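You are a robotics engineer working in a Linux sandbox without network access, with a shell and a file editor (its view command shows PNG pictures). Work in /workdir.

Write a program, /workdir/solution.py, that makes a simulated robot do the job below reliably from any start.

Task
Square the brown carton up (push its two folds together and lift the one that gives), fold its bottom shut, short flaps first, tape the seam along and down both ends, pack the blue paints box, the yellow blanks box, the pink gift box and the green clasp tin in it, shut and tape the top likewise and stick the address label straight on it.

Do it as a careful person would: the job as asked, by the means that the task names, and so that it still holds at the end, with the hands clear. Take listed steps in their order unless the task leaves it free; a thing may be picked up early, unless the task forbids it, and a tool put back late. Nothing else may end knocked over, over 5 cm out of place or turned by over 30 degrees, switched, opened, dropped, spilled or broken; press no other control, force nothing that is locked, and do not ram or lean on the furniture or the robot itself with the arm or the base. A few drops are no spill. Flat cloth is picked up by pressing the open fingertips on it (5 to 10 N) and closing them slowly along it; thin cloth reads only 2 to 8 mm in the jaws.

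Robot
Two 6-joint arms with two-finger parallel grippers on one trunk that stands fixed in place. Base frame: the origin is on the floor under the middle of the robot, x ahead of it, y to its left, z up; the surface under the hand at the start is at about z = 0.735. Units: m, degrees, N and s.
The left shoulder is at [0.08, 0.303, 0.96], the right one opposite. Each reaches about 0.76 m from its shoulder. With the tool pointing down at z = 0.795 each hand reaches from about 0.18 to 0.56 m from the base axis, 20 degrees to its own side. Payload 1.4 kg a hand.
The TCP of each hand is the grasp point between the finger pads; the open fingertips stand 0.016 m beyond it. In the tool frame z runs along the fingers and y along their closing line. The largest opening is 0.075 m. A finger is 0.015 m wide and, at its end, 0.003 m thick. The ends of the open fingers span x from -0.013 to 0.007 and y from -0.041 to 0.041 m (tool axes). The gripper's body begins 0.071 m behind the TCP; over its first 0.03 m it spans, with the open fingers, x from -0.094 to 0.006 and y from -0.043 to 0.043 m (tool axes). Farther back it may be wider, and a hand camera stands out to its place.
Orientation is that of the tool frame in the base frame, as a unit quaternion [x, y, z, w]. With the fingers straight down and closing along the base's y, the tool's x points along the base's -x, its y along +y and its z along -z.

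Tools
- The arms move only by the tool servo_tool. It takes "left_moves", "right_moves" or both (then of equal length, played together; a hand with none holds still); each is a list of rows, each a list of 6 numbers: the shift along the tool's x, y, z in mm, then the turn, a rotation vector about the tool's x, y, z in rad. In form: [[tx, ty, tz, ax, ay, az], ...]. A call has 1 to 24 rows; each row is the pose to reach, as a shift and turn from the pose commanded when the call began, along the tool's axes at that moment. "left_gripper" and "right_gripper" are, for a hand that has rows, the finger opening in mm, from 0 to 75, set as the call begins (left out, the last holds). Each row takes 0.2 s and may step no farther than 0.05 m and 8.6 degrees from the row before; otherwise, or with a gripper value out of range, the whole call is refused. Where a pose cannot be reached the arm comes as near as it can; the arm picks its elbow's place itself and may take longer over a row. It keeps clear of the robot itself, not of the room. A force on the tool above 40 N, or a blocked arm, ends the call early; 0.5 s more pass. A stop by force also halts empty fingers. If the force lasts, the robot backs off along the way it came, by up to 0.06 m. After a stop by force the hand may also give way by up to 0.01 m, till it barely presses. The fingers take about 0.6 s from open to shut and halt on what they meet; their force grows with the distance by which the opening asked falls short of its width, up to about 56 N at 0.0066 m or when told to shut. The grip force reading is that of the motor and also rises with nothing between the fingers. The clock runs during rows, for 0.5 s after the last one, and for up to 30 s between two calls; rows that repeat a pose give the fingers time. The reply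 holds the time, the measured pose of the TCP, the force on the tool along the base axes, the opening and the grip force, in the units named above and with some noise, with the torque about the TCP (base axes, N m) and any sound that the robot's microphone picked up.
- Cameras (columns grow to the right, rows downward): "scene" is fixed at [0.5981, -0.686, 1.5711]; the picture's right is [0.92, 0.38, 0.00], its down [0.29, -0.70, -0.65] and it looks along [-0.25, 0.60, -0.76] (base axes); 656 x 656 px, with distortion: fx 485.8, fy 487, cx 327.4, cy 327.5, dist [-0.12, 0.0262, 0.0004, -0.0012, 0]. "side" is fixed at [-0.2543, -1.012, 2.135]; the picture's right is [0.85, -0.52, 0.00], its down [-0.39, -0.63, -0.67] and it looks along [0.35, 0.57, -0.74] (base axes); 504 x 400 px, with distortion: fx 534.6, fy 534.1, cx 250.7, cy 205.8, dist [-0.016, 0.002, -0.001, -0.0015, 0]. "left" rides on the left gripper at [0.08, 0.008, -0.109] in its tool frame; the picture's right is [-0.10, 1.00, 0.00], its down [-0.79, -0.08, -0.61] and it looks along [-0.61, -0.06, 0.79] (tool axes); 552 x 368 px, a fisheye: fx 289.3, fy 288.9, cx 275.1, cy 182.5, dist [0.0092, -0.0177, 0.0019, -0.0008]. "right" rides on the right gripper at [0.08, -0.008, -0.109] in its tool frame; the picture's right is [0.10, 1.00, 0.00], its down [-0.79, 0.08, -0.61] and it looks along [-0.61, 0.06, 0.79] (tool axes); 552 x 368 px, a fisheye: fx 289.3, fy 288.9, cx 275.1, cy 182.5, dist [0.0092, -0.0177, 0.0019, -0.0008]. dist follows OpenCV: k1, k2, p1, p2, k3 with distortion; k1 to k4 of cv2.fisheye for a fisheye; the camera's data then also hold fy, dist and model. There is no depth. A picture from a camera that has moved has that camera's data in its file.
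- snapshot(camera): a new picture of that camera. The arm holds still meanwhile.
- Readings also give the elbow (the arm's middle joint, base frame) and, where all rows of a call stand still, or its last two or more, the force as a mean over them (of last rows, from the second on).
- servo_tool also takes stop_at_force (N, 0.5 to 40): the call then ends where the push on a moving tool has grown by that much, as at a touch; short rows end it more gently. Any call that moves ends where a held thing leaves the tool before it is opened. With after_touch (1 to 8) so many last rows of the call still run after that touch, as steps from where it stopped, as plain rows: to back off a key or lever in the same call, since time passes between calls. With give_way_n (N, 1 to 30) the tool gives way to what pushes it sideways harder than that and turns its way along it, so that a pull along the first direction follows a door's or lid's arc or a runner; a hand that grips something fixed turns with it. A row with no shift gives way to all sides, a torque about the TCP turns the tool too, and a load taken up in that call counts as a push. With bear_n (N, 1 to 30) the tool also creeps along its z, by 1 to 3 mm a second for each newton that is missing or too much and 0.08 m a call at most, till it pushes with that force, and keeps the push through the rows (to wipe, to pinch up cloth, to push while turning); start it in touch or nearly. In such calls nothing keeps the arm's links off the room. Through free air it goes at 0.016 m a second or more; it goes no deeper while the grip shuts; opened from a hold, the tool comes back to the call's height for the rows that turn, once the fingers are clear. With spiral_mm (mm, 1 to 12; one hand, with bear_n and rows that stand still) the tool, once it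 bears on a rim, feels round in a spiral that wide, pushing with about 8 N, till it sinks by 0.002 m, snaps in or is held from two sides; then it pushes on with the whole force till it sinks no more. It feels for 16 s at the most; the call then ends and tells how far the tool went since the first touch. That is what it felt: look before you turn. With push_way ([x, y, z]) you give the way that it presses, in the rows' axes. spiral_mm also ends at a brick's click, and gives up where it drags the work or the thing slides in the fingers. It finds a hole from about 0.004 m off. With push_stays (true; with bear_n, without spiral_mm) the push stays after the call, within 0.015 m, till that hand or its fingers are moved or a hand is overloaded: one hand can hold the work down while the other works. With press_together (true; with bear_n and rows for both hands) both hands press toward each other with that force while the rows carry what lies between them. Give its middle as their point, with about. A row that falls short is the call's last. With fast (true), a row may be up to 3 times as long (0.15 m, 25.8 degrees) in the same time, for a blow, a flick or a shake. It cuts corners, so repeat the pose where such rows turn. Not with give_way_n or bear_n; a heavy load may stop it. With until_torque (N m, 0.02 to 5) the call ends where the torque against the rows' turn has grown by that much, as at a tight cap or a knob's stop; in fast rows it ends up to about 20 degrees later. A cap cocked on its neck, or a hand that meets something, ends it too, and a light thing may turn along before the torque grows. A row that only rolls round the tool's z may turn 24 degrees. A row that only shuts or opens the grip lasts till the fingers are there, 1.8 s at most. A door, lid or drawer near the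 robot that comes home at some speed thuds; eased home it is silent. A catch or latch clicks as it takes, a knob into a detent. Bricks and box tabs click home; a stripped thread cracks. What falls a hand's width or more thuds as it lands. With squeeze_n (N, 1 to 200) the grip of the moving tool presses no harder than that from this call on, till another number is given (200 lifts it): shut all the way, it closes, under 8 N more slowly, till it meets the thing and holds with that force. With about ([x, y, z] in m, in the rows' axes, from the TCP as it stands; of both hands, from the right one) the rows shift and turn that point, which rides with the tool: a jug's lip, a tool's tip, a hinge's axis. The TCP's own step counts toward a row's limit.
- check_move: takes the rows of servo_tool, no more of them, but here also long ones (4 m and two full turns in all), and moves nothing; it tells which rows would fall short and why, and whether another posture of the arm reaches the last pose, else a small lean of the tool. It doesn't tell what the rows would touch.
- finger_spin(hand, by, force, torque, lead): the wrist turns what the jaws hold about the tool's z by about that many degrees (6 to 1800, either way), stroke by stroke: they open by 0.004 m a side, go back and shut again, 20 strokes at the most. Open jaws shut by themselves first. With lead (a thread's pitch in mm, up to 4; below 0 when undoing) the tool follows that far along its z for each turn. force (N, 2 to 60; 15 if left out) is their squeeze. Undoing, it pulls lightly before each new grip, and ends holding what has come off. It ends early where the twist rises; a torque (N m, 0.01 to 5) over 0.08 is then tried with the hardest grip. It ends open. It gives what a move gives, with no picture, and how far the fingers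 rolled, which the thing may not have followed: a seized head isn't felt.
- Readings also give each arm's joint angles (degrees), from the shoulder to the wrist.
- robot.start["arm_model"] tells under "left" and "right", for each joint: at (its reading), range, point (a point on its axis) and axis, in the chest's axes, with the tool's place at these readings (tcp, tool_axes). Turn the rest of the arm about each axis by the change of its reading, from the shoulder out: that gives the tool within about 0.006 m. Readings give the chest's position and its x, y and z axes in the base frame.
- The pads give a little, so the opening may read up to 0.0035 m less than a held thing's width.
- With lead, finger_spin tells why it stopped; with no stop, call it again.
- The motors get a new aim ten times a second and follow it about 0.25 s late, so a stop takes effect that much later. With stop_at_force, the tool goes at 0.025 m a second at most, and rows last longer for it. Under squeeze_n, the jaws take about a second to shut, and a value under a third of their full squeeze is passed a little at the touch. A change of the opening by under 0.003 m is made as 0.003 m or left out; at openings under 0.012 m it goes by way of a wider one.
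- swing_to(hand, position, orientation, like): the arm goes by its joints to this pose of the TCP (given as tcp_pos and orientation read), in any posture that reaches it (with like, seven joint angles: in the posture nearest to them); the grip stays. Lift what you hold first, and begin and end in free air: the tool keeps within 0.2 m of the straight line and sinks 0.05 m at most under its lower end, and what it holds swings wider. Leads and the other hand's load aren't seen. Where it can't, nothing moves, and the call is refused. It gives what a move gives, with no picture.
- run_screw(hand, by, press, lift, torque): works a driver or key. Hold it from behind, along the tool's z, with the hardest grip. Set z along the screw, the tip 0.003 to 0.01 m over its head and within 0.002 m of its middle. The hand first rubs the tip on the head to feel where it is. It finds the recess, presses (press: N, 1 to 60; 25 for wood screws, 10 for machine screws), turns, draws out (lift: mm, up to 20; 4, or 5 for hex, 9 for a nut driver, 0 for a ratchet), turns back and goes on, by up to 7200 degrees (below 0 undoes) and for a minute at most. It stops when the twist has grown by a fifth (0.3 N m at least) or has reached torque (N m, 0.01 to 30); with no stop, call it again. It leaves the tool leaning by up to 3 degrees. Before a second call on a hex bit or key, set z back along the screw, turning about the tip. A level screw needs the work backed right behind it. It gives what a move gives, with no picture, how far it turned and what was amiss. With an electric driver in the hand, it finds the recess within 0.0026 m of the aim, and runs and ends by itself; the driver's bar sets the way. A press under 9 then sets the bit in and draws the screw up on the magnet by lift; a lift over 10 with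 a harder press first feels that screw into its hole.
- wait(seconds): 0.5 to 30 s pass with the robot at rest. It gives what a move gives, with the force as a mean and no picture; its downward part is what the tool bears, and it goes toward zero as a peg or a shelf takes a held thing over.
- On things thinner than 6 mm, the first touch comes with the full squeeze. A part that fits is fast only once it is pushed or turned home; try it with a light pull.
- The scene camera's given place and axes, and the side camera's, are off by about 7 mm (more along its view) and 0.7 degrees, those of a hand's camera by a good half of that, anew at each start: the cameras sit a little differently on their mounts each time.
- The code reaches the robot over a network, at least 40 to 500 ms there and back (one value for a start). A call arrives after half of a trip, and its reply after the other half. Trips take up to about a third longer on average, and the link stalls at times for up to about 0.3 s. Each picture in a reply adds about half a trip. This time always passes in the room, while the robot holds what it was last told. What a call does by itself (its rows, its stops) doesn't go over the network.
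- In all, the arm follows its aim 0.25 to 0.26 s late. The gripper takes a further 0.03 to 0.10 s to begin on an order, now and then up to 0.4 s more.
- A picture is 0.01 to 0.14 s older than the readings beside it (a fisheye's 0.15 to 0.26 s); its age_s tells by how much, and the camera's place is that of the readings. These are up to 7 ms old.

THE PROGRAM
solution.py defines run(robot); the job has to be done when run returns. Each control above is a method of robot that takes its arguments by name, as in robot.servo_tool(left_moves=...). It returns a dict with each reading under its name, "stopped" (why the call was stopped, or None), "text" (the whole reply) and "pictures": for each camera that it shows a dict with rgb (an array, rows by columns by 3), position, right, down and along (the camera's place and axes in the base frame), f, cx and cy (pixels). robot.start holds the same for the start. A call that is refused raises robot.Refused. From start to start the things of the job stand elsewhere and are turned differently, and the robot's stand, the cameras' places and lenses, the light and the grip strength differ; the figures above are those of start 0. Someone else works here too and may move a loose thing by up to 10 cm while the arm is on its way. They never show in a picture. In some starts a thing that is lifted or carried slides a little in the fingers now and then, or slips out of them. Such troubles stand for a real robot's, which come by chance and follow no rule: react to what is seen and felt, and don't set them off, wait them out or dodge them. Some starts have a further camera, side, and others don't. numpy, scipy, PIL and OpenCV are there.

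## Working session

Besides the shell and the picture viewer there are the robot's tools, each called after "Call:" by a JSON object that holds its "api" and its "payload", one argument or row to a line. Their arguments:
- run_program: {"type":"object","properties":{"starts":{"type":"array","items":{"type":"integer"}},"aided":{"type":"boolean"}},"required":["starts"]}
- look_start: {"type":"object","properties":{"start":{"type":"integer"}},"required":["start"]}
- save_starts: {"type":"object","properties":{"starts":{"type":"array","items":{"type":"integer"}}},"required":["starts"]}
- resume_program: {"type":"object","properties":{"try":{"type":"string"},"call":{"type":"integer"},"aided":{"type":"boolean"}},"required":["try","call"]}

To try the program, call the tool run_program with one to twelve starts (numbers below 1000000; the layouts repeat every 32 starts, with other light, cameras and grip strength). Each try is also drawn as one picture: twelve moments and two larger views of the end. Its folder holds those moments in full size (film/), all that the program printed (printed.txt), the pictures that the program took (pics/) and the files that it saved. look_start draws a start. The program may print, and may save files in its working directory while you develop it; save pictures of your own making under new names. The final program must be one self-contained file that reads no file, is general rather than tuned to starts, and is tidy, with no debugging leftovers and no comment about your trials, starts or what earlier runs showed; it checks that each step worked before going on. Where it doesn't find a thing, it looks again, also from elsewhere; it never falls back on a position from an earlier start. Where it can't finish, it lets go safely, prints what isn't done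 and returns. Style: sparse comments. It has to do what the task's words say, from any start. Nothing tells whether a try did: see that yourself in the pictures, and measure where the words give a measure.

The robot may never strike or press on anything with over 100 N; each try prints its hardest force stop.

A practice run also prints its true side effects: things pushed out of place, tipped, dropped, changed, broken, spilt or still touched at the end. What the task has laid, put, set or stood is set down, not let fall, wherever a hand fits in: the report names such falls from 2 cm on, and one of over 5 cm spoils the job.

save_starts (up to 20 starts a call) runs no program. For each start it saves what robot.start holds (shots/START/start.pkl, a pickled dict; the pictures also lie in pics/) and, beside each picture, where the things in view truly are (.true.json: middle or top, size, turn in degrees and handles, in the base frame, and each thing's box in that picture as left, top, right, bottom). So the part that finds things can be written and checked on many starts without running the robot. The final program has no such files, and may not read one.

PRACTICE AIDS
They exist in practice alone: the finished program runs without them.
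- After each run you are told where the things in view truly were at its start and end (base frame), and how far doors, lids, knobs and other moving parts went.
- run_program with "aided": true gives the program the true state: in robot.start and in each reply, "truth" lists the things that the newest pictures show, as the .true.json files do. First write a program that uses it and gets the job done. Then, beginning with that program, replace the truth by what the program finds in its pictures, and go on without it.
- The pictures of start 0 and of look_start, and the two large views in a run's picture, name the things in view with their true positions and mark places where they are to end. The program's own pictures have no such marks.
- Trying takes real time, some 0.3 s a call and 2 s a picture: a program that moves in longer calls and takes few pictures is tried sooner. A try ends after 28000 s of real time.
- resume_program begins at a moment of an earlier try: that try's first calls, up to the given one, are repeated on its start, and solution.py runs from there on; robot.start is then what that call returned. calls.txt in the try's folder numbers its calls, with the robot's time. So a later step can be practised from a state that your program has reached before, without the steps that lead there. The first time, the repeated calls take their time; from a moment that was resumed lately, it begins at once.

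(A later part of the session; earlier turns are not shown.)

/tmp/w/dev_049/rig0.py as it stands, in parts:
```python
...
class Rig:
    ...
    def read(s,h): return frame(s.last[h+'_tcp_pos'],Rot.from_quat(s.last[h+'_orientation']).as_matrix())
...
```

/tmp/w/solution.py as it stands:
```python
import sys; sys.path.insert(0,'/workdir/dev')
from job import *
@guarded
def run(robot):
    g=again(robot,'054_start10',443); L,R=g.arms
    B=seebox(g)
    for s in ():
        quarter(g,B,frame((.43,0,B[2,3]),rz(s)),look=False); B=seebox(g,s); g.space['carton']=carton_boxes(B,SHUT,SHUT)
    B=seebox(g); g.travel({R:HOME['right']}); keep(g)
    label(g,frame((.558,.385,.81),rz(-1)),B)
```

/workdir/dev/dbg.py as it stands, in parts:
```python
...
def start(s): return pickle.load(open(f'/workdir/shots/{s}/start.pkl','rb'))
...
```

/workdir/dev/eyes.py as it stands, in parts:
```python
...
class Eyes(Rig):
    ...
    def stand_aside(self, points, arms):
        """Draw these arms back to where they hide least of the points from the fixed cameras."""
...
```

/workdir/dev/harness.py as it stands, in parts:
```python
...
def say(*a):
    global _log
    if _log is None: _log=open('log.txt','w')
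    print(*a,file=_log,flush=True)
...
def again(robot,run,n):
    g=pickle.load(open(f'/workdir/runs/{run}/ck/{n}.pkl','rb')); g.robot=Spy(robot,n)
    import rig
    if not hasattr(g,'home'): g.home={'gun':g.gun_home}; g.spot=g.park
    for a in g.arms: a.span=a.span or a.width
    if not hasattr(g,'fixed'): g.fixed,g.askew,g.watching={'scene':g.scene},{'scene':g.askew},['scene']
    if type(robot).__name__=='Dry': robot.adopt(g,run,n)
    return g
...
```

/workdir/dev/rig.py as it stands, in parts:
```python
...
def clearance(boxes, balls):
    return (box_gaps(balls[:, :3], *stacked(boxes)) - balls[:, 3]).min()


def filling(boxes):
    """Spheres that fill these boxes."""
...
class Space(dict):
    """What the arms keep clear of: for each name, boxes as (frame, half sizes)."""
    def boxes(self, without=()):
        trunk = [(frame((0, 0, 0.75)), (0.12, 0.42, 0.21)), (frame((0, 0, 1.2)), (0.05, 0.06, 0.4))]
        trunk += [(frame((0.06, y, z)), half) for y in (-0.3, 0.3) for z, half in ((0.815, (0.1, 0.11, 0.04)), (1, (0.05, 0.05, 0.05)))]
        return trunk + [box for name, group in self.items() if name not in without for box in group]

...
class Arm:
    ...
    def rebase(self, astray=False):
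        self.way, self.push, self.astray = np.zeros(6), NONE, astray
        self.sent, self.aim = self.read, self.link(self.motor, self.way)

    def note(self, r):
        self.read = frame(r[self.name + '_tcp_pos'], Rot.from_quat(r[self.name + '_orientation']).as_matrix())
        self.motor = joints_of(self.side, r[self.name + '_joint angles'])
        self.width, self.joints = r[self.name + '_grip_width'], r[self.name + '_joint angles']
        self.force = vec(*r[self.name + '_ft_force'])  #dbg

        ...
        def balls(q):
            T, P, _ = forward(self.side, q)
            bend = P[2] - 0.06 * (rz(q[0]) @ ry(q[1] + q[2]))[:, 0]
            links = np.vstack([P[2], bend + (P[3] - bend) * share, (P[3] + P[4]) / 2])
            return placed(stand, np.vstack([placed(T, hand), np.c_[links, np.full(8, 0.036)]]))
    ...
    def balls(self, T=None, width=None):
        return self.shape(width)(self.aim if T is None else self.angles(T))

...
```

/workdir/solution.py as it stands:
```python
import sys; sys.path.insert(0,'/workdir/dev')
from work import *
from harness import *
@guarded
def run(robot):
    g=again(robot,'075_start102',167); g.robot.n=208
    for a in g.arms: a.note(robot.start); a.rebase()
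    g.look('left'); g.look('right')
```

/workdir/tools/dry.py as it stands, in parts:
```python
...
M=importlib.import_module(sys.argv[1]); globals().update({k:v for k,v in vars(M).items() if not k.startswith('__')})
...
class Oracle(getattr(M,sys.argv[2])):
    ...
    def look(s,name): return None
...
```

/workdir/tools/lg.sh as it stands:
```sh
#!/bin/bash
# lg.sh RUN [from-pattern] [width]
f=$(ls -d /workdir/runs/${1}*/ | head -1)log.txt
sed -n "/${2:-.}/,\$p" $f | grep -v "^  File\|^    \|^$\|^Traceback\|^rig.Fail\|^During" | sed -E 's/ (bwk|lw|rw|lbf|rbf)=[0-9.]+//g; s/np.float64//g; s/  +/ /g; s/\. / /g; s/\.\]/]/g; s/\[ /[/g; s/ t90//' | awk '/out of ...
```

```bash
cd /workdir && cat tools/oracle_more.py | cut -c1-260; cat tools/dry.py | cut -c1-220
```

```text
def _tube(s):
    x=np.r_[s.seen['flat'],0 if getattr(s.__dict__.get('robot'),'raised',0) else -88,M.OPEN]; s.robot.raised=1
    s.space['flat']=carton_bulk(tube(x),OPEN,OPEN); s.stand_aside(filling(s.space['flat'])[:,:3],s.arms); return x
Oracle.see_tube=_tube
def _flaps(s):
    s.stand_aside(filling(s.space['carton'])[:,:3],s.arms); return s.box
Oracle.see_flaps=_flaps
def _posture(s):
    k=s.robot.__dict__.setdefault('posture',[180,-90,0]); roll=k.pop(0); x=np.r_[s.box[:2,3],heading(s.box[:3,0])]
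    if roll==-90: x[:2]+=(rz(x[2])@vec(0,-.006,0))[:2]
    s.stand_aside(filling(s.space['carton'])[:,:3],s.arms)
    s.place_carton(planar(x)@frame(M.POSTURES[roll]*UP,rx(roll)),OPEN,SHUT); return roll,x
Oracle.see_posture=_posture
Oracle.push_folds=lambda s,C:s.bear({a:-2*UP for a in s.arms})
Arm.pressing=property(lambda a:a.push*2)
_plain=Oracle.peer
Arm.touch=property(lambda a:at(a.pose,a.contact)+(a.push*(1,1,0)*.004 if a.held=='gun' and np.linalg.norm(a.push)>3 else 0))
Oracle.taped=lambda s,stop:True
Oracle.see_label=lambda s:None
Dry.swing_to=lambda s,**k:s.reading()
Oracle.lies_inside=lambda s,n:True
M.from_above=lambda *a:(np.zeros(1),np.ones(1))
"""kinematic dry run with ideal tracking and an oracle for the eyes: dry.py module Class 'statements' [layouts]"""
import sys,os,importlib; sys.path.insert(0,'/workdir/dev'); os.makedirs('/tmp/dry',exist_ok=True); os.chdir('/tmp/dry')
from vt import *
import harness,traceback
M=importlib.import_module(sys.argv[1]); globals().update({k:v for k,v in vars(M).items() if not k.startswith('__')})
LAY=pickle.load(open('/workdir/dev/layouts.pkl','rb'))
class Dry:
    class Refused(Exception): pass
    def __init__(s,n): s.start=start(n); s.n=0; s.rows=0; s.w={}; s.low={}
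    def reading(s):
        r=dict(stopped=None,text='heard: rip, snap')
        for a in s.g.arms:
            q=a.aim; T=forward(a.side,q)[0]; n=a.name
            r.update({n+'_tcp_pos':T[:3,3],n+'_orientation':Rot.from_matrix(T[:3,:3]).as_quat(),n+'_joint angles':[-a.side*q[0],q[1],0,q[2],q[3],90+a.side*q[4],-a.side*q[5]],n+'_grip_width':s.w.get(n,.07),n+'_ft_force':(
        return r
    def servo_tool(s,**k):
        s.n+=1; s.rows+=2.5+max(len(k.get(n+'_moves',())) for n in ('left','right'))
        who='/'.join([x.name for x in traceback.extract_stack() if x.name not in ('<module>','attempt','send','move','travel','settle','bear','grip','servo_tool','call','<genexpr>','<listcomp>')][-1:])
        for a in s.g.arms:
            if a.name+'_gripper' in k: s.w[a.name]=max(k[a.name+'_gripper']/1000,s.g.expect)
            if a.name+'_moves' in k:
                b=a.balls(); fixed=[x for n in ('wall','board','label') for x in s.g.space[n]]
                for what,gap,lim in (('fixed',clearance(fixed,b),0.004),('trunk',clearance(Space().boxes(),b),-.012),('arm',arm_gap(b,s.g.other(a).balls()),-.01),('room',a.room(a.goal)/1000,-.001)):
                    if gap<lim: key=f'{who}:{a.name[0]}:{what}'; s.low[key]=min(s.low.get(key,1),round(gap*1000))
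        return s.reading()
    def wait(s,**k): return s.reading()
    def peek(s): return ''
    def gun(s,*a): return ''
class Oracle(getattr(M,sys.argv[2])):
    expect=.002
    def look(s,name): return None
    def overview(s): return [None]
    def refit(s,name,pics,x,shift): return x
    def note_down(s,name,x,*a): return True
    def search(s,*a): pass
    def check_on(s,*a): pass
    def withdraw(s,arms): s.robot.low['FAIL '+' '.join(traceback.format_exc().split('\n')[-2].split()[1:])+'@'+'/'.join(f.name for f in traceback.extract_tb(sys.exc_info()[2])[1:3])]=1
    def take(s,arm,name,hold):
        s.expect=M.GRIP_WIDTH[name]-.001
        try: super().take(arm,name,hold)
        finally: s.expect=.002
    def watch(s,shape,x,*a,**k): return np.array(x,float)
    def see_tube(s):
        x=np.r_[s.seen['flat'],0,M.OPEN]; s.space['flat']=carton_bulk(tube(x),OPEN,OPEN); s.stand_aside(filling(s.space['flat'])[:,:3],s.arms); return x
    def __getattr__(s,n): raise AttributeError(n)
exec(open('/workdir/tools/oracle_more.py').read())
for n in map(int,sys.argv[4:]) if sys.argv[4:] else range(32):
    d=Dry(n); g=d.g=Oracle(d); seen,space,g.near,g.right,g.left=LAY[n]; g.seen=dict(seen); g.space.update(space); t=time.time(); err=''
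    for a in g.arms: a.error=a.error*0; a.aim=vec(0,-12,101,78,0,0)
    for a in g.arms: a.note(d.reading()); a.rebase()
    try: exec(sys.argv[3])
    except Exception: err=traceback.format_exc()[-(700 if sys.argv[4:] else 0):] if sys.argv[4:] else 'EXC '+traceback.format_exc().split('\n')[-2]+'@'+'/'.join(f.name for f in traceback.extract_tb(sys.exc_info()[2])[2:5
    print(n,'%ds/%ds'%(d.rows*.2,time.time()-t),*[f'{k}={v}' for k,v in d.low.items()],err,flush=True)
```

```bash
cd /workdir && python3 - <<'EOF'
p='tools/oracle_more.py'; s=open(p).read()
s=s.replace("s.stand_aside(filling(s.space['carton'])[:,:3],s.arms); return s.box\n","s.stand_aside(filling(s.space['carton'])[:,:3],s.arms); return min(s.upper[2:])>80\nOracle.held_shut=lambda s:True\n")
s+='''
M.seek=lambda pics,shape,x,*a:x
M.likeness=lambda pics,shape,x:-abs(x[3])
class _Fit:
    def __init__(s,pics,shape,x,*a): s.x,s.support,s.count,s.shown=x,1,100,1
M.Fit=_Fit
'''
open(p,'w').write(s)
EOF
cat /tmp/all.txt; (python3 tools/dry.py work Job "$(cat /tmp/all.txt)" $(seq 0 2 31) > /tmp/d0.txt 2>&1 &  python3 tools/dry.py work Job "$(cat /tmp/all.txt)" $(seq 1 2 31) > /tmp/d1.txt 2>&1; wait); sort -n /tmp/d0.txt /tmp/d1.txt | cut -c1-200 | head -50
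```

```text
g.space.pop("unknown",0)
for w,f in g.steps()[1:]: f()
0 1027s/14s peel_label:l:fixed=-6 
1 984s/14s peel_label:l:fixed=-6 
2 877s/13s peel_label:l:fixed=-6 
3 990s/15s peel_label:l:fixed=-7 
4 927s/12s peel_label:l:fixed=-6 
5 981s/11s stand_up:r:trunk=-20 peel_label:l:fixed=-7 
6 984s/10s lower_to:r:fixed=-9 peel_label:l:fixed=-6 
7 913s/10s peel_label:l:fixed=-6 
8 1037s/11s peel_label:l:fixed=-7 
9 983s/10s peel_label:l:fixed=-6 
10 962s/10s peel_label:l:fixed=-6 
11 1010s/12s peel_label:l:fixed=-3 
12 905s/10s peel_label:l:fixed=-6 
13 891s/10s peel_label:l:fixed=-6 
14 930s/10s peel_label:l:fixed=-7 
15 900s/10s peel_label:l:fixed=-7 
16 950s/10s peel_label:l:fixed=-6 
17 964s/10s peel_label:l:fixed=-6 
18 1028s/11s peel_label:l:fixed=-6 
19 1001s/11s lower_to:r:fixed=-14 peel_label:l:fixed=-6 
20 979s/11s peel_label:l:fixed=-6 
21 1009s/11s peel_label:l:fixed=-7 
22 944s/10s peel_label:l:fixed=-6 
23 962s/10s peel_label:l:fixed=-6 
24 1002s/11s peel_label:l:fixed=-6 
25 963s/11s peel_label:l:fixed=-6 
26 1024s/11s take:l:fixed=1 peel_label:l:fixed=-6 
27 933s/10s peel_label:l:fixed=-6 
28 985s/10s peel_label:l:fixed=-7 
29 956s/9s peel_label:l:fixed=-6 
30 885s/9s peel_label:l:fixed=-6 
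31 912s/11s peel_label:l:fixed=-7 
```

```bash
cd /workdir && cp -r dev old/dev7 && python3 tools/build.py dbg && cat tools/st.sh
```

```text
#!/bin/bash
for d in /workdir/runs/${1}*/; do echo "== $(basename $d)"; grep "^!!\|FAILED\|real time\|^STOP\|  label\|  feeder\|  not \|leant\|^slide" $d/log.txt | cut -c1-${2:-150} | uniq -c | head -${3:-16}; grep "  inside" $d/log.txt | awk '{printf "%s %d ",$2,$3}'; grep -E "^[0-9]+ carton" $d/log.txt | grep -m1 -oE "\[ *-?[0-9]+\. +-?[0-9]+\. +0\. +0\. +0\. +0\.\]" >/dev/null; echo; done
```

Call:
{"api": "run_program", "payload": {
  "starts": [132,138,139,141],
  "aided": true
}}

```text
start 132: the program ran to its end; ended at 1259 s after 743 calls; force stops 0; side effects: none; picture: runs/082_start132/film.png
truly, at the start (base frame, m): blue paints box middle [0.546, 0.534, 0.754], turned -44.0 degrees; brown carton inside top [0.494, 0.161, 0.813], turned -104.0 degrees; yellow blanks box middle [0.641, 0.384, 0.752], turned 77.0 degrees; pink gift box middle [0.77, 0.195, 0.749], turned -148.0 degrees; green clasp tin middle [0.454, -0.358, 0.752], turned 117.0 degrees; address label middle [0.785, 0.4, 0.81], turned -82.0 degrees; brown carton back bottom flap middle [0.414, 0.027, 0.746], turned to 0.0 degrees (shut 90.0, open 0.0); brown carton right bottom flap middle [0.409, -0.008, 0.739], turned to -0.0 degrees (shut 90.0, open 0.0); brown carton right wall middle [0.491, -0.029, 0.739], turned to 2.0 degrees (shut 90.0, open 0.0); brown carton back wall middle [0.5, 0.005, 0.746], turned to 178.0 degrees (shut 90.0, open 0.0); brown carton front bottom flap middle [0.451, 0.172, 0.737], turned to 0.0 degrees (shut 90.0, open 0.0); brown carton left bottom flap middle [0.464, 0.205, 0.743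], turned to 0.0 degrees (shut 90.0, open 0.0); brown carton right top flap middle [0.573, -0.05, 0.739], turned to -0.0 degrees (shut 90.0, open 0.0); brown carton back top flap middle [0.586, -0.017, 0.746], turned to 0.0 degrees (shut 90.0, open 0.0); brown carton left wall middle [0.546, 0.184, 0.743], turned to 2.0 degrees (shut 90.0, open 0.0); brown carton front top flap middle [0.623, 0.128, 0.737], turned to 0.0 degrees (shut 90.0, open 0.0)
truly, at the end (base frame, m): brown carton middle [0.557, 0.024, 0.789], turned -70.0 degrees; blue paints box middle [0.471, -0.064, 0.762], turned -70.0 degrees; brown carton inside top [0.485, -0.002, 0.743], turned -70.0 degrees; yellow blanks box middle [0.542, -0.041, 0.76], turned -68.0 degrees; pink gift box middle [0.772, 0.195, 0.749], turned -148.0 degrees; green clasp tin middle [0.454, -0.358, 0.752], turned 117.0 degrees; address label middle [0.785, 0.4, 0.81], turned -82.0 degrees; brown carton left top flap middle [0.445, 0.102, 0.873], turned to 0.4 degrees (shut 90.0, open 0.0); brown carton left wall middle [0.446, 0.102, 0.788], turned to 89.8 degrees (shut 90.0, open 0.0); brown carton back top flap middle [0.413, -0.029, 0.876], turned to 1.2 degrees (shut 90.0, open 0.0); brown carton left bottom flap middle [0.46, 0.067, 0.741], turned to 89.8 degrees (shut 90.0, open 0.0); brown carton front top flap middle [0.556, 0.024, 0.878], turned to -0.2 degrees (shut 90.0, open 0.0); brown carton back wall middle [0.413, -0.029, 0.787], turned to 90.2 degrees (shut 90.0, open 0.0)
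truly, parts that move: brown carton back bottom flap turns from 90 (shut) to 0 (open) degrees: 0 at the start, -15.9 to 90.6 on the way, 90.1 at the end; brown carton right bottom flap turns from 90 (shut) to 0 (open) degrees: -0 at the start, -0 to 172 on the way, 89.8 at the end; brown carton right wall turns from 90 (shut) to 0 (open) degrees: 2 at the start, 2 to 135 on the way, 89.8 at the end; brown carton back wall turns from 90 (shut) to 0 (open) degrees: 178 at the start, 45 to 178 on the way, 90.2 at the end; brown carton front bottom flap turns from 90 (shut) to 0 (open) degrees: 0 at the start, -7.6 to 90.3 on the way, 89.5 at the end; brown carton left bottom flap turns from 90 (shut) to 0 (open) degrees: 0 at the start, 0 to 172 on the way, 89.8 at the end; brown carton right top flap turns from 90 (shut) to 0 (open) degrees: -0 at the start, -0 to -0 on the way, -0 at the end; brown carton back top flap turns from 90 (shut) to 0 (open) degrees: 0 at the start, 0 to 8.2 on the way, 1.2 at the end
Stopped because the pink gift box cannot be taken. Not done: packing; shutting and taping the top; putting the tape gun back; labelling.

start 138: the program ran to its end; ended at 1368 s after 899 calls; force stops 0; side effects: none; picture: runs/082_start138/film.png
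truly, at the start (base frame, m): brown carton middle [0.423, 0.124, 0.737], turned -90.0 degrees; blue paints box middle [0.332, 0.482, 0.754], turned -51.0 degrees; brown carton inside top [0.378, 0.124, 0.813], turned -90.0 degrees; yellow blanks box middle [0.291, 0.311, 0.752], turned 64.0 degrees; pink gift box middle [0.424, 0.381, 0.749], turned 3.0 degrees; green clasp tin middle [0.391, -0.422, 0.752], turned -113.0 degrees; address label middle [0.558, 0.384, 0.81], turned -90.0 degrees; brown carton back bottom flap middle [0.334, -0.026, 0.746], turned to 0.0 degrees (shut 90.0, open 0.0); brown carton back wall middle [0.423, -0.026, 0.746], turned to 178.0 degrees (shut 90.0, open 0.0); brown carton right wall middle [0.423, -0.061, 0.739], turned to 2.0 degrees (shut 90.0, open 0.0); brown carton front bottom flap middle [0.334, 0.124, 0.737], turned to 0.0 degrees (shut 90.0, open 0.0); brown carton left bottom flap middle [0.338, 0.159, 0.743], turned to 0.0 degrees (shut 90.0, open 0.0); brown carton left wall middle [0.423, 0.159, 0.743], turned to 2.0 degrees (shut 90.0, open 0.0); brown carton back top flap middle [0.512, -0.026, 0.746], turned to 0.0 degrees (shut 90.0, open 0.0); brown carton left top flap middle [0.508, 0.159, 0.743], turned to 0.0 degrees (shut 90.0, open 0.0); label feeder middle [0.584, 0.384, 0.772], turned -90.0 degrees
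truly, at the end (base frame, m): brown carton middle [0.363, -0.027, 0.787], turned 113.0 degrees; address label middle [0.462, 0.011, 0.84], turned -158.0 degrees; brown carton front top flap middle [0.399, -0.012, 0.838], turned to 90.0 degrees (shut 90.0, open 0.0); brown carton back top flap middle [0.47, 0.017, 0.838], turned to 90.2 degrees (shut 90.0, open 0.0); label feeder middle [0.584, 0.384, 0.772], turned -90.0 degrees; brown carton back wall middle [0.505, 0.032, 0.787], turned to 89.6 degrees (shut 90.0, open 0.0)
truly, parts that move: brown carton back bottom flap turns from 90 (shut) to 0 (open) degrees: 0 at the start, -16.6 to 90.5 on the way, 90 at the end; brown carton back wall turns from 90 (shut) to 0 (open) degrees: 178 at the start, 45 to 178 on the way, 89.6 at the end; brown carton right wall turns from 90 (shut) to 0 (open) degrees: 2 at the start, 2 to 135 on the way, 90.4 at the end; brown carton front bottom flap turns from 90 (shut) to 0 (open) degrees: 0 at the start, -8.1 to 90.4 on the way, 90 at the end; brown carton left bottom flap turns from 90 (shut) to 0 (open) degrees: 0 at the start, 0 to 172 on the way, 89.7 at the end; brown carton left wall turns from 90 (shut) to 0 (open) degrees: 2 at the start, 2 to 135 on the way, 90.4 at the end; brown carton back top flap turns from 90 (shut) to 0 (open) degrees: 0 at the start, -17.7 to 90.4 on the way, 90.2 at the end; brown carton left top flap turns from 90 (shut) to 0 (open) degrees: 0 at the start, 0 to 172 on the way, 91.1 at the end
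The carton is packed, sealed and labelled.

start 139: the program ran to its end; ended at 410 s after 235 calls; force stops 4, the hardest at 65 N; side effects: none; picture: runs/082_start139/film.png
truly, at the start (base frame, m): brown carton middle [0.295, 0.013, 0.737], turned -86.0 degrees; blue paints box middle [0.349, 0.197, 0.754], turned -11.0 degrees; brown carton inside top [0.251, 0.01, 0.813], turned -86.0 degrees; yellow blanks box middle [0.243, 0.219, 0.752], turned 103.0 degrees; pink gift box middle [0.292, 0.339, 0.749], turned 42.0 degrees; green clasp tin middle [0.435, -0.545, 0.752], turned 89.0 degrees; address label middle [0.591, 0.169, 0.81], turned -78.0 degrees; brown carton back wall middle [0.305, -0.137, 0.746], turned to 178.0 degrees (shut 90.0, open 0.0); brown carton back bottom flap middle [0.216, -0.142, 0.746], turned to 0.0 degrees (shut 90.0, open 0.0); brown carton front bottom flap middle [0.207, 0.007, 0.737], turned to 0.0 degrees (shut 90.0, open 0.0); brown carton left wall middle [0.293, 0.048, 0.743], turned to 2.0 degrees (shut 90.0, open 0.0); brown carton right wall middle [0.307, -0.172, 0.739], turned to 2.0 degrees (shut 90.0, open 0.0); brown carton left bottom flap middle [0.208, 0.043, 0.743], turned to 0.0 degrees (shut 90.0, open 0.0); brown carton right bottom flap middle [0.222, -0.177, 0.739], turned to -0.0 degrees (shut 90.0, open 0.0); brown carton back top flap middle [0.393, -0.131, 0.746], turned to 0.0 degrees (shut 90.0, open 0.0); brown carton front top flap middle [0.384, 0.019, 0.737], turned to 0.0 degrees (shut 90.0, open 0.0)
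truly, at the end (base frame, m): blue paints box middle [0.445, 0.369, 0.754], turned 10.0 degrees; brown carton inside top [0.384, 0.036, 0.813], turned -70.0 degrees; yellow blanks box middle [0.593, 0.341, 0.752], turned -175.0 degrees; pink gift box middle [0.292, 0.339, 0.749], turned 42.0 degrees; green clasp tin middle [0.435, -0.545, 0.752], turned 89.0 degrees; address label middle [0.591, 0.169, 0.81], turned -78.0 degrees; red tape gun middle [0.39, -0.4, 0.764], turned -11.0 degrees; brown carton left wall middle [0.413, 0.084, 0.743], turned to 2.0 degrees (shut 90.0, open 0.0); brown carton left bottom flap middle [0.334, 0.055, 0.743], turned to 0.0 degrees (shut 90.0, open 0.0); brown carton left top flap middle [0.493, 0.114, 0.743], turned to 0.0 degrees (shut 90.0, open 0.0); brown carton front bottom flap middle [0.342, 0.02, 0.737], turned to 0.1 degrees (shut 90.0, open 0.0); brown carton front top flap middle [0.509, 0.082, 0.737], turned to 0.1 degrees (shut 90.0, open 0.0); label feeder middle [0.616, 0.175, 0.772], turned -78.0 degrees
truly, parts that move: brown carton back wall turns from 90 (shut) to 0 (open) degrees: 178 at the start, 178 to 178 on the way, 178 at the end; brown carton back bottom flap turns from 90 (shut) to 0 (open) degrees: 0 at the start, 0 to 0.5 on the way, 0.5 at the end; brown carton front bottom flap turns from 90 (shut) to 0 (open) degrees: 0 at the start, 0 to 0.1 on the way, 0.1 at the end; brown carton left wall turns from 90 (shut) to 0 (open) degrees: 2 at the start, 2 to 2 on the way, 2 at the end; brown carton right wall turns from 90 (shut) to 0 (open) degrees: 2 at the start, 2 to 2 on the way, 2 at the end; brown carton left bottom flap turns from 90 (shut) to 0 (open) degrees: 0 at the start, 0 to 0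 on the way, 0 at the end; brown carton right bottom flap turns from 90 (shut) to 0 (open) degrees: -0 at the start, -0.1 to -0 on the way, -0.1 at the end; brown carton back top flap turns from 90 (shut) to 0 (open) degrees: 0 at the start, 0 to 0 on the way, 0 at the end
Stopped because the arm was blocked. Not done: squaring the carton; shutting and taping the bottom; turning the carton upright; packing; shutting and taping the top; putting the tape gun back; labelling.

start 141: the program ran to its end; ended at 1439 s after 876 calls; force stops 0; side effects: none; picture: runs/082_start141/film.png
truly, at the start (base frame, m): blue paints box middle [0.303, 0.412, 0.754], turned -15.0 degrees; brown carton inside top [0.378, 0.124, 0.813], turned -90.0 degrees; yellow blanks box middle [0.374, 0.301, 0.752], turned 98.0 degrees; pink gift box middle [0.462, 0.449, 0.749], turned 175.0 degrees; green clasp tin middle [0.291, -0.452, 0.752], turned 125.0 degrees; address label middle [0.558, 0.384, 0.81], turned -90.0 degrees; brown carton back bottom flap middle [0.334, -0.026, 0.746], turned to 0.0 degrees (shut 90.0, open 0.0); brown carton right bottom flap middle [0.338, -0.061, 0.739], turned to -0.0 degrees (shut 90.0, open 0.0); brown carton front bottom flap middle [0.334, 0.124, 0.737], turned to 0.0 degrees (shut 90.0, open 0.0); brown carton back wall middle [0.423, -0.026, 0.746], turned to 178.0 degrees (shut 90.0, open 0.0); brown carton left bottom flap middle [0.338, 0.159, 0.743], turned to 0.0 degrees (shut 90.0, open 0.0); brown carton right wall middle [0.423, -0.061, 0.739], turned to 2.0 degrees (shut 90.0, open 0.0); brown carton left wall middle [0.423, 0.159, 0.743], turned to 2.0 degrees (shut 90.0, open 0.0); brown carton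 back top flap middle [0.512, -0.026, 0.746], turned to 0.0 degrees (shut 90.0, open 0.0); brown carton right top flap middle [0.508, -0.061, 0.739], turned to -0.0 degrees (shut 90.0, open 0.0); brown carton front top flap middle [0.512, 0.124, 0.737], turned to 0.0 degrees (shut 90.0, open 0.0)
truly, at the end (base frame, m): brown carton middle [0.362, -0.03, 0.787], turned 112.0 degrees; address label middle [0.459, 0.008, 0.84], turned -158.0 degrees; brown carton right top flap middle [0.406, 0.067, 0.834], turned to 89.9 degrees (shut 90.0, open 0.0); brown carton front top flap middle [0.397, -0.016, 0.838], turned to 90.0 degrees (shut 90.0, open 0.0); brown carton back top flap middle [0.469, 0.013, 0.838], turned to 90.2 degrees (shut 90.0, open 0.0); label feeder middle [0.584, 0.384, 0.772], turned -90.0 degrees; brown carton back wall middle [0.505, 0.027, 0.787], turned to 89.8 degrees (shut 90.0, open 0.0)
truly, parts that move: brown carton back bottom flap turns from 90 (shut) to 0 (open) degrees: 0 at the start, -15 to 90.5 on the way, 90 at the end; brown carton right bottom flap turns from 90 (shut) to 0 (open) degrees: -0 at the start, -0 to 172 on the way, 89.7 at the end; brown carton front bottom flap turns from 90 (shut) to 0 (open) degrees: 0 at the start, -7.9 to 90.5 on the way, 90 at the end; brown carton back wall turns from 90 (shut) to 0 (open) degrees: 178 at the start, 45 to 178 on the way, 89.8 at the end; brown carton left bottom flap turns from 90 (shut) to 0 (open) degrees: 0 at the start, 0 to 171.6 on the way, 89.7 at the end; brown carton right wall turns from 90 (shut) to 0 (open) degrees: 2 at the start, 2 to 135 on the way, 90.2 at the end; brown carton left wall turns from 90 (shut) to 0 (open) degrees: 2 at the start, 2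 to 135 on the way, 90.2 at the end; brown carton back top flap turns from 90 (shut) to 0 (open) degrees: 0 at the start, -16.4 to 90.4 on the way, 90.2 at the end
The carton is packed, sealed and labelled.
```

```bash
cd /workdir; tools/st.sh 082 130 14; tools/lg.sh 082_start139 'making room' 170 45
```

```text
== 082_start132
      1   not gun (array([  0.605,  -0.388, -80.711]), np.float64(0.33), 46, np.float64(0.65))
      1 !! stow ('yellow',) the yellow blanks box is not where it was
      1 slide yellow [-0.089 -0.014  0.   ] [ 4.536 64.553 54.457 41.403  1.583 85.76 ]
      1 slide pink [-0.075  0.049  0.   ] [-8.591 78.918 37.33  14.109  0.333 -0.335]
      1 slide pink [-0.075  0.049  0.   ] [-8.589 78.947 37.271 14.139  0.333 -0.335]
      1 slide pink [-0.075  0.049  0.   ] [-8.589 79.033 37.096 14.229  0.333 -0.335]
      1 slide pink [-0.075  0.049  0.   ] [-8.588 79.124 36.909 14.325  0.333 -0.335]
      1 !! stow ('pink',) the pink gift box cannot be taken
      1 slide pink [-0.075  0.049  0.   ] [-8.587 79.162 36.831 14.365  0.333 -0.335]
      1 slide pink [-0.075  0.049  0.   ] [-8.587 79.171 36.812 14.374  0.333 -0.335]
      1 slide pink [-0.075  0.049  0.   ] [-8.585 79.276 36.598 14.484  0.332 -0.335]
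      1 slide pink [-0.075  0.049  0.   ] [-8.593 79.283 36.583 14.492  0.333 -0.335]
      1 !! stow ('pink',) the pink gift box cannot be taken
      1 slide pink [-0.075  0.049  0.   ] [-8.59  79.402 36.339 14.617  0.332 -0.335]
blue 95 yellow 53 
== 082_start138
      1   not gun (array([   0.55 ,   -0.469, -108.016]), np.float64(0.49), 59, np.float64(0.6))
      1 !! stow ('green',) the green clasp tin is not held well
      1   [556] servo_tool None ['the right forearm leant on something, up to 4 N']
      1   [557] servo_tool None ['the right forearm leant on something, up to 5 N']
      1   [558] servo_tool None ['the right forearm leant on something, up to 5 N']
      1   not gun (array([   0.549,   -0.47 , -107.877]), np.float64(0.49), 58, np.float64(0.6))
      1   feeder 0.045684274458991626 1.0
      1   label [-0.003 -0.029] -1.2276319699029443 1.0 78 0.9795918367346939
      1 real time 1795
blue 94 yellow 44 pink 55 green 41 
== 082_start139
      1   not flat (array([ 0.395, -0.037,  8.922]), np.float64(0.12), 34, np.float64(0.99))
      1 STOP stopped in row 8 (left hand): the force on the tool passed its limit at 40 N (the readings are from after the stop); the comm
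      1 !! square_up () the force on the tool passed its limit at 40 N (the readings are from after the stop)
      1 STOP stopped in row 21 (right hand): the force on the tool passed its limit at 40 N (the readings are from after the stop); the co
      1 !! square_up () the force on the tool passed its limit at 40 N (the readings are from after the stop)
      1 STOP stopped in row 5 (right hand): the force on the tool passed its limit at 40 N (the readings are from after the stop); the com
      1 STOP stopped in row 21 (right hand): the force on the tool passed its limit at 65 N (the readings are from after the stop); the co
      1 !! square_up () the force on the tool passed its limit at 65 N (the readings are from after the stop)
      1 STOP stopped in row 3 (right hand): the arm was blocked; the commanded pose is now the measured one
      1 STOP stopped in row 24 (right hand): the arm was blocked; the commanded pose is now the measured one
      1 !! square_up () the arm was blocked
      1 FAILED squaring the carton the arm was blocked Traceback (most recent call last):
      1 real time 484

== 082_start141
      1   feeder 0.06263596287795475 1.0
      1   label [-0.    -0.027] -0.49041243819620206 1.0 82 0.9777777777777777
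      1 real time 1859
blue 74 yellow 25 pink 59 green 35 
##### making room 75
plan [0.44 -0.02 20 ] [0.28 -0.53 -110 ]
80 saw blue [0.339 0.196 -10.525] 1.00/126 err [-9.5 -0.7 0.5]
85 took blue 0.0448 [-0.001 0.001 -0.001]
97 saw blue [0.435 0.37 10.375] 1.00/104 err [-10.1 1.2 0.4]
100 saw yellow [0.232 0.219 -77.165] 0.89/107 err [-10.6 -0.3 -0.2]
105 took yellow 0.049 [-0 -0 -0.002]
117 saw yellow [0.602 0.344 4.487] 0.50/59 err [9.4 2.7 -0.5]
121 saw gun [0.419 -0.4 -11.302] 0.58/80 err [-5.6 -1.6 0.7]
126 took gun 0.0218 [-0.001 0.001 -0.001]
137 saw gun [0.282 -0.531 -111.203] 0.50/68 err [-7.2 -2.9 0.8]
== checkpoint 137 making room
##### squaring the carton 137
140 saw flat [0.29 -0.062 3.95 ] 1.00/281 err [-10.3 0.3 0.5]
 [142] servo_tool None ["right hand out of reach, approached as far as the arm can: row 3 (row 3: the arm would meet the robot's body; short by 0.009 m and 0.0 degrees)"]
 [143] servo_tool None ["right hand out of reach, approached as far as the arm can: row 1 (row 1: the arm would meet the robot's body; short by 0.017 m and 0.0 degrees)"]
 not flat (array([0.395, -0.037, 8.922]), (0.12), 34, (0.99))
152 saw flat [0.344 -0.025 -14.011] 1.00/286 err [-10.9 -0.3 0.4]
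161 saw flat [0.434 -0.013 18.85 ] 0.95/275 err [-9.8 0.8 0.2]
163 carton [0.434 -0.01 ] [19 -87 0 0 0 0] 1.00/159/1.0 1.00/96/1.0 | 
165 saw flat [0.434 -0.013 18.846] 0.96/276 err [-9.8 0.9 0.2]
 [169] servo_tool stopped in row 8 (left hand): the force on the tool passed its limit at 40 N (the readings are from after the stop); the commanded pose is now the measu
STOP stopped in row 8 (left hand): the force on the tool passed its limit at 40 N (the readings are from after the stop); the commanded pose is now the measured one
!! square_up () the force on the tool passed its limit at 40 N (the readings are from after the stop)
 move
178 carton [0.431 0.001] [19 -87 0 0 0 0] 1.00/159/1.0 1.00/96/1.0 | 
180 saw flat [0.431 -0.001 18.682] 0.95/275 err [-10.7 0.6 0.6]
189 saw flat [0.442 -0.018 20.741] 0.97/279 err [-10.2 0.1 0.3]
 [190] servo_tool stopped in row 21 (right hand): the force on the tool passed its limit at 40 N (the readings are from after the stop); the commanded pose is now the mea
STOP stopped in row 21 (right hand): the force on the tool passed its limit at 40 N (the readings are from after the stop); the commanded pose is now the measured one
!! square_up () the force on the tool passed its limit at 40 N (the readings are from after the stop)
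^^^^^^^^^^^^^^^^^^^^^^^^^^^^^^^^^^^^^^^^^^^^^^^^^^^^^^^^^^^^^^^^^^^^^^^
 [192] servo_tool stopped in row 5 (right hand): the force on the tool passed its limit at 40 N (the readings are from after the stop); the commanded pose is now the meas
STOP stopped in row 5 (right hand): the force on the tool passed its limit at 40 N (the readings are from after the stop); the commanded pose is now the measured one
199 carton [0.442 -0.016] [21 -87 0 0 0 0] 1.00/159/1.0 1.00/96/1.0 | 
201 saw flat [0.442 -0.018 20.735] 0.96/277 err [-10.1 0.1 0.3]
 [202] servo_tool stopped in row 21 (right hand): the force on the tool passed its limit at 65 N (the readings are from after the stop); the commanded pose is now the mea
STOP stopped in row 21 (right hand): the force on the tool passed its limit at 65 N (the readings are from after the stop); the commanded pose is now the measured one
!! square_up () the force on the tool passed its limit at 65 N (the readings are from after the stop)
^^^^^^^^^^^^^^^^^^^^^^^^^^^^^^^^^^^^^^^^^^^^^^^^^^^^^^^^^^^^^^^^^^^^^^^
 [206] servo_tool stopped in row 3 (right hand): the arm was blocked; the commanded pose is now the measured one ['right hand out of reach, approached as far as the arm c
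STOP stopped in row 3 (right hand): the arm was blocked; the commanded pose is now the measured one
 [209] servo_tool stopped in row 24 (right hand): the arm was blocked; the commanded pose is now the measured one []
STOP stopped in row 24 (right hand): the arm was blocked; the commanded pose is now the measured one
!! square_up () the arm was blocked
```

View /workdir/runs/082_start139/film.png

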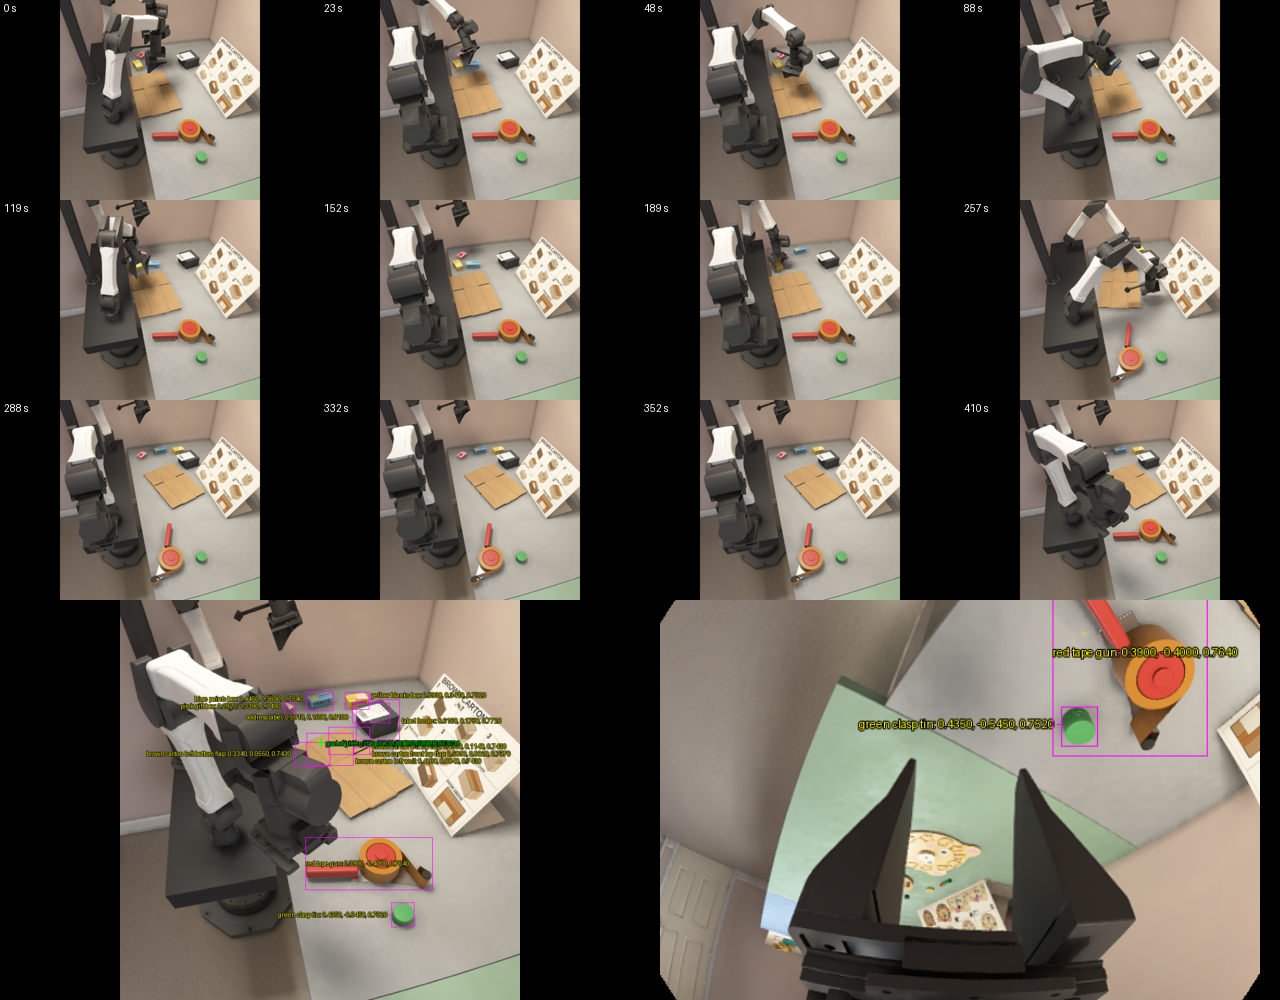

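```bash
cd /workdir && awk '$1>=164 && $1<=172 || $1>=187 && $1<=194' runs/082_start139/trace.txt | sed -E 's/  +/ /g; s/\. / /g; s/\.\]/]/g; s/\[ /[/g' | cut -c1-200; grep -A12 -m1 "^!! square_up" runs/082_start139/log.txt | cut -c1-160 | head -14; grep "adjusted\|saw label" runs/082_start139/log.txt | cut -c1-250; ls runs/082_start139/film; sed -n '166,170p;189,191p' runs/082_start139/calls.txt
```

```text
166 166 square_up/raise_fold/travel r 19 ok q [0 74 41 80 36 -23] dq [0.4 0.6 0.4 -1.9 -0.1 -0.2] push [0 0 0] P [-0.6 -1.4 2.6] F [-9.7 1 0.9] w 0.008
166 166 square_up/raise_fold/travel l 19 ok q [-1 29 129 7 -35 -25] dq [0 0.4 -0.3 0.5 0.3 0.3] push [0 0 0] P [0.1 -0.2 0.3] F [0.1 0.8 1.7] w 0.0
167 167 square_up/raise_fold/move l 4 ok q [-1 36 130 -0 -35 -25] dq [0 0.1 -0.5 1.1 0 0.2] push [0 0 0] P [0.3 -0.5 -0.8] F [-0.5 0.2 3.1] w 0.0
167 167 square_up/raise_fold/move r 4 ok q [0 77 42 76 36 -23] dq [0.4 -0.5 1.1 -0.5 0.1 -0.5] push [0 0 0] P [0.6 -1.4 2.3] F [0.7 -0.2 1.6] w 0.008
168 168 push_folds/bear/move l 2 ok q [-1 36 130 -0 -35 -25] dq [0.1 0.2 -0 0 -0.2 0 ] push [-0 -0 -2] P [0.2 -0.4 -2.5] F [1.2 5.6 7.6] w 0.0
168 168 push_folds/bear/move r 2 ok q [0 77 42 76 36 -23] dq [0.5 -0.4 1.3 -0.9 0.2 -0.5] push [-0 -0 -2] P [0.7 -1.7 0.9] F [-7.8 0.3 5.4] w 0.0077
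170 170 attempt/withdraw/move l 3 ok q [-2 37 129 -2 -37 -27] dq [-0.2 -0.1 -0.3 -0.5 -2.4 -0.2] push [0 0 0] P [-0 1 -2.1] F [2.8 0.2 3 ] w 0.0294
171 171 attempt/withdraw/move l 5 ok q [2 24 129 14 -38 -21] dq [-0.3 -0.1 0.6 -0.9 -0 -0.4] push [0 0 0] P [-0.6 1.5 1.8] F [-0.2 -1.2 -2.8] w 0.0301
172 172 attempt/withdraw/move r 3 ok q [2 75 47 72 37 -22] dq [0.2 0 -0.7 1.3 2.1 0.2] push [0 0 0] P [0.1 -0.6 -2.7] F [2.6 -0.6 0.9] w 0.0298
187 187 see_flat/stand_aside/travel r 22 ok q [-90 -12 101 78 0 0] dq [0.1 0 -2 -0.5 -0.1 0 ] push [0 0 0] P [-0.1 -0.3 -4 ] F [0.6 -2.9 1.6] w 0.0
187 187 see_flat/stand_aside/travel l 22 ok q [-0 -12 101 78 0 -0] dq [0.2 -0.2 -0.2 -0.2 -0.1 -0.1] push [0 0 0] P [0.1 -0.1 -1.4] F [2.7 -1.1 2.2] w 0.0
191 191 attempt/withdraw/move l 3 ok q [-2 28 131 7 -34 -28] dq [0 0 -0.1 0.7 0.3 0.1] push [0 0 0] P [0.4 -0.4 -0.1] F [-0.2 -1 -2.6] w 0.0301
193 193 attempt/withdraw/move r 3 ok q [-3 78 36 72 34 -23] dq [0 -1 -0.3 -1.3 0.1 0.1] push [0 0 0] P [-1 0 -0.8] F [7.4 -1.3 -0.1] w 0.0301
194 194 attempt/withdraw/move r 5 ok q [-6 71 35 78 34 -27] dq [0.2 -2.9 0.1 -1.6 0.1 0 ] push [0 0 0] P [-1.2 -0.1 -1.4] F [-1 -0.2 -0.9] w 0.0301
!! square_up () the force on the tool passed its limit at 40 N (the readings are from after the stop)
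 move
    self.send(orders, **options)
    ~~~~~~~~~^^^^^^^^^^^^^^^^^^^
  File "/workdir/dev/harness.py", line 87, in send
    n=g.robot.n; aims={a:a.aim.copy() for a in orders}; plain(g,orders,jaws,**k); ok=1
                                                        ~~~~~^^^^^^^^^^^^^^^^^^^
  File "/workdir/dev/rig.py", line 267, in send
    raise Failure(r['stopped'].split(';')[0].split(': ')[-1])
rig.Failure: the force on the tool passed its limit at 40 N (the readings are from after the stop)

178 carton [0.431 0.001] [ 19. -87.   0.   0.   0.   0.] 1.00/159/1.0 1.00/96/1.0 | 
180 saw flat [ 0.431 -0.001 18.682] 0.95/275 err [-10.7   0.6   0.6]
  adjusted [ 0.29  -0.062  3.915] misses [0.9 0.4 1.2 0.7 0.6 0.8 0.7 0.8 0.9 0.9 0.5 1.1 2.  5.4 1.7 0.8 1.  1.8 1.1 1.4] prior 33.0
75 saw label [ 0.579  0.17  13.511] 0.96/166 err [-11.9   1.2   1.5]
00_0s.png
01_23s.png
02_48s.png
03_88s.png
04_119s.png
05_152s.png
06_189s.png
07_257s.png
08_288s.png
09_332s.png
10_352s.png
11_410s.png
166 294.6 s servo_tool
167 296.1 s servo_tool
168 297.2 s servo_tool
169 299.4 s servo_tool
170 300.8 s servo_tool
189 332.2 s snapshot
190 337.5 s servo_tool
191 338.9 s servo_tool
```

```bash
cd /workdir && cat > solution.py <<'EOF'
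import sys; sys.path.insert(0,'/workdir/dev')
from work import *
from harness import *
@guarded
def run(robot):
    g=again(robot,'082_start139',137); g.robot.n=169
    for a in g.arms: a.note(robot.start); a.rebase()
    say(robot.start['text'])
    g.look('left'); g.look('right'); g.look('scene'); g.look('side')
    say(g.space['board'], [(a.name,clearance(g.space['board'],a.balls()),clearance(Space().boxes(),a.balls()),a.touch) for a in g.arms])
EOF
```

```text
(no output)
```

Call:
{"api": "resume_program", "payload": {
  "try": "082_start139",
  "call": 169
}}

```text
start 139: the program ran to its end; ended at 301 s after 4 calls; force stops 1, the hardest at 40 N; side effects: none; picture: runs/083_start139/film.png
truly, at the start (base frame, m): brown carton middle [0.295, 0.013, 0.737], turned -86.0 degrees; blue paints box middle [0.349, 0.197, 0.754], turned -11.0 degrees; brown carton inside top [0.251, 0.01, 0.813], turned -86.0 degrees; yellow blanks box middle [0.243, 0.219, 0.752], turned 103.0 degrees; pink gift box middle [0.292, 0.339, 0.749], turned 42.0 degrees; green clasp tin middle [0.435, -0.545, 0.752], turned 89.0 degrees; address label middle [0.591, 0.169, 0.81], turned -78.0 degrees; brown carton back wall middle [0.305, -0.137, 0.746], turned to 178.0 degrees (shut 90.0, open 0.0); brown carton back bottom flap middle [0.216, -0.142, 0.746], turned to 0.0 degrees (shut 90.0, open 0.0); brown carton front bottom flap middle [0.207, 0.007, 0.737], turned to 0.0 degrees (shut 90.0, open 0.0); brown carton left wall middle [0.293, 0.048, 0.743], turned to 2.0 degrees (shut 90.0, open 0.0); brown carton right wall middle [0.307, -0.172, 0.739], turned to 2.0 degrees (shut 90.0, open 0.0); brown carton left bottom flap middle [0.208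, 0.043, 0.743], turned to 0.0 degrees (shut 90.0, open 0.0); brown carton right bottom flap middle [0.222, -0.177, 0.739], turned to -0.0 degrees (shut 90.0, open 0.0); brown carton back top flap middle [0.393, -0.131, 0.746], turned to 0.0 degrees (shut 90.0, open 0.0); brown carton front top flap middle [0.384, 0.019, 0.737], turned to 0.0 degrees (shut 90.0, open 0.0)
truly, at the end (base frame, m): brown carton middle [0.421, 0.058, 0.737], turned -71.0 degrees; blue paints box middle [0.445, 0.369, 0.754], turned 10.0 degrees; brown carton inside top [0.379, 0.044, 0.813], turned -71.0 degrees; yellow blanks box middle [0.593, 0.341, 0.752], turned -175.0 degrees; pink gift box middle [0.292, 0.339, 0.749], turned 42.0 degrees; green clasp tin middle [0.435, -0.545, 0.752], turned 89.0 degrees; address label middle [0.591, 0.169, 0.81], turned -78.0 degrees; brown carton left wall middle [0.41, 0.091, 0.743], turned to 2.0 degrees (shut 90.0, open 0.0); brown carton right wall middle [0.48, -0.118, 0.739], turned to 2.0 degrees (shut 90.0, open 0.0); brown carton right bottom flap middle [0.399, -0.145, 0.739], turned to 0.0 degrees (shut 90.0, open 0.0); brown carton left bottom flap middle [0.329, 0.064, 0.743], turned to 0.0 degrees (shut 90.0, open 0.0); brown carton left top flap middle [0.49, 0.118, 0.743], turned to 0.0 degrees (shut 90.0, open 0.0); brown carton back wall middle [0.469, -0.084, 0.746], turned to 178.0 degrees (shut 90.0, open 0.0); brown carton right top flap middle [0.56, -0.091, 0.739], turned to -0.0 degrees (shut 90.0, open 0.0); brown carton back bottom flap middle [0.385, -0.113, 0.746], turned to 0.0 degrees (shut 90.0, open 0.0); brown carton front bottom flap middle [0.337, 0.029, 0.737], turned to 0.1 degrees (shut 90.0, open 0.0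)
truly, parts that move: brown carton back wall turns from 90 (shut) to 0 (open) degrees: 178 at the start, 178 to 178 on the way, 178 at the end; brown carton back bottom flap turns from 90 (shut) to 0 (open) degrees: 0 at the start, 0 to 0 on the way, 0 at the end; brown carton front bottom flap turns from 90 (shut) to 0 (open) degrees: 0 at the start, 0 to 0.1 on the way, 0.1 at the end; brown carton left wall turns from 90 (shut) to 0 (open) degrees: 2 at the start, 2 to 2 on the way, 2 at the end; brown carton right wall turns from 90 (shut) to 0 (open) degrees: 2 at the start, 2 to 2 on the way, 2 at the end; brown carton left bottom flap turns from 90 (shut) to 0 (open) degrees: 0 at the start, 0 to 0 on the way, 0 at the end; brown carton right bottom flap turns from 90 (shut) to 0 (open) degrees: -0 at the start, -0 to -0 on the way, 0 at the end; brown carton back top flap turns from 90 (shut) to 0 (open) degrees: 0 at the start, 0 to 0 on the way, 0 at the end
```

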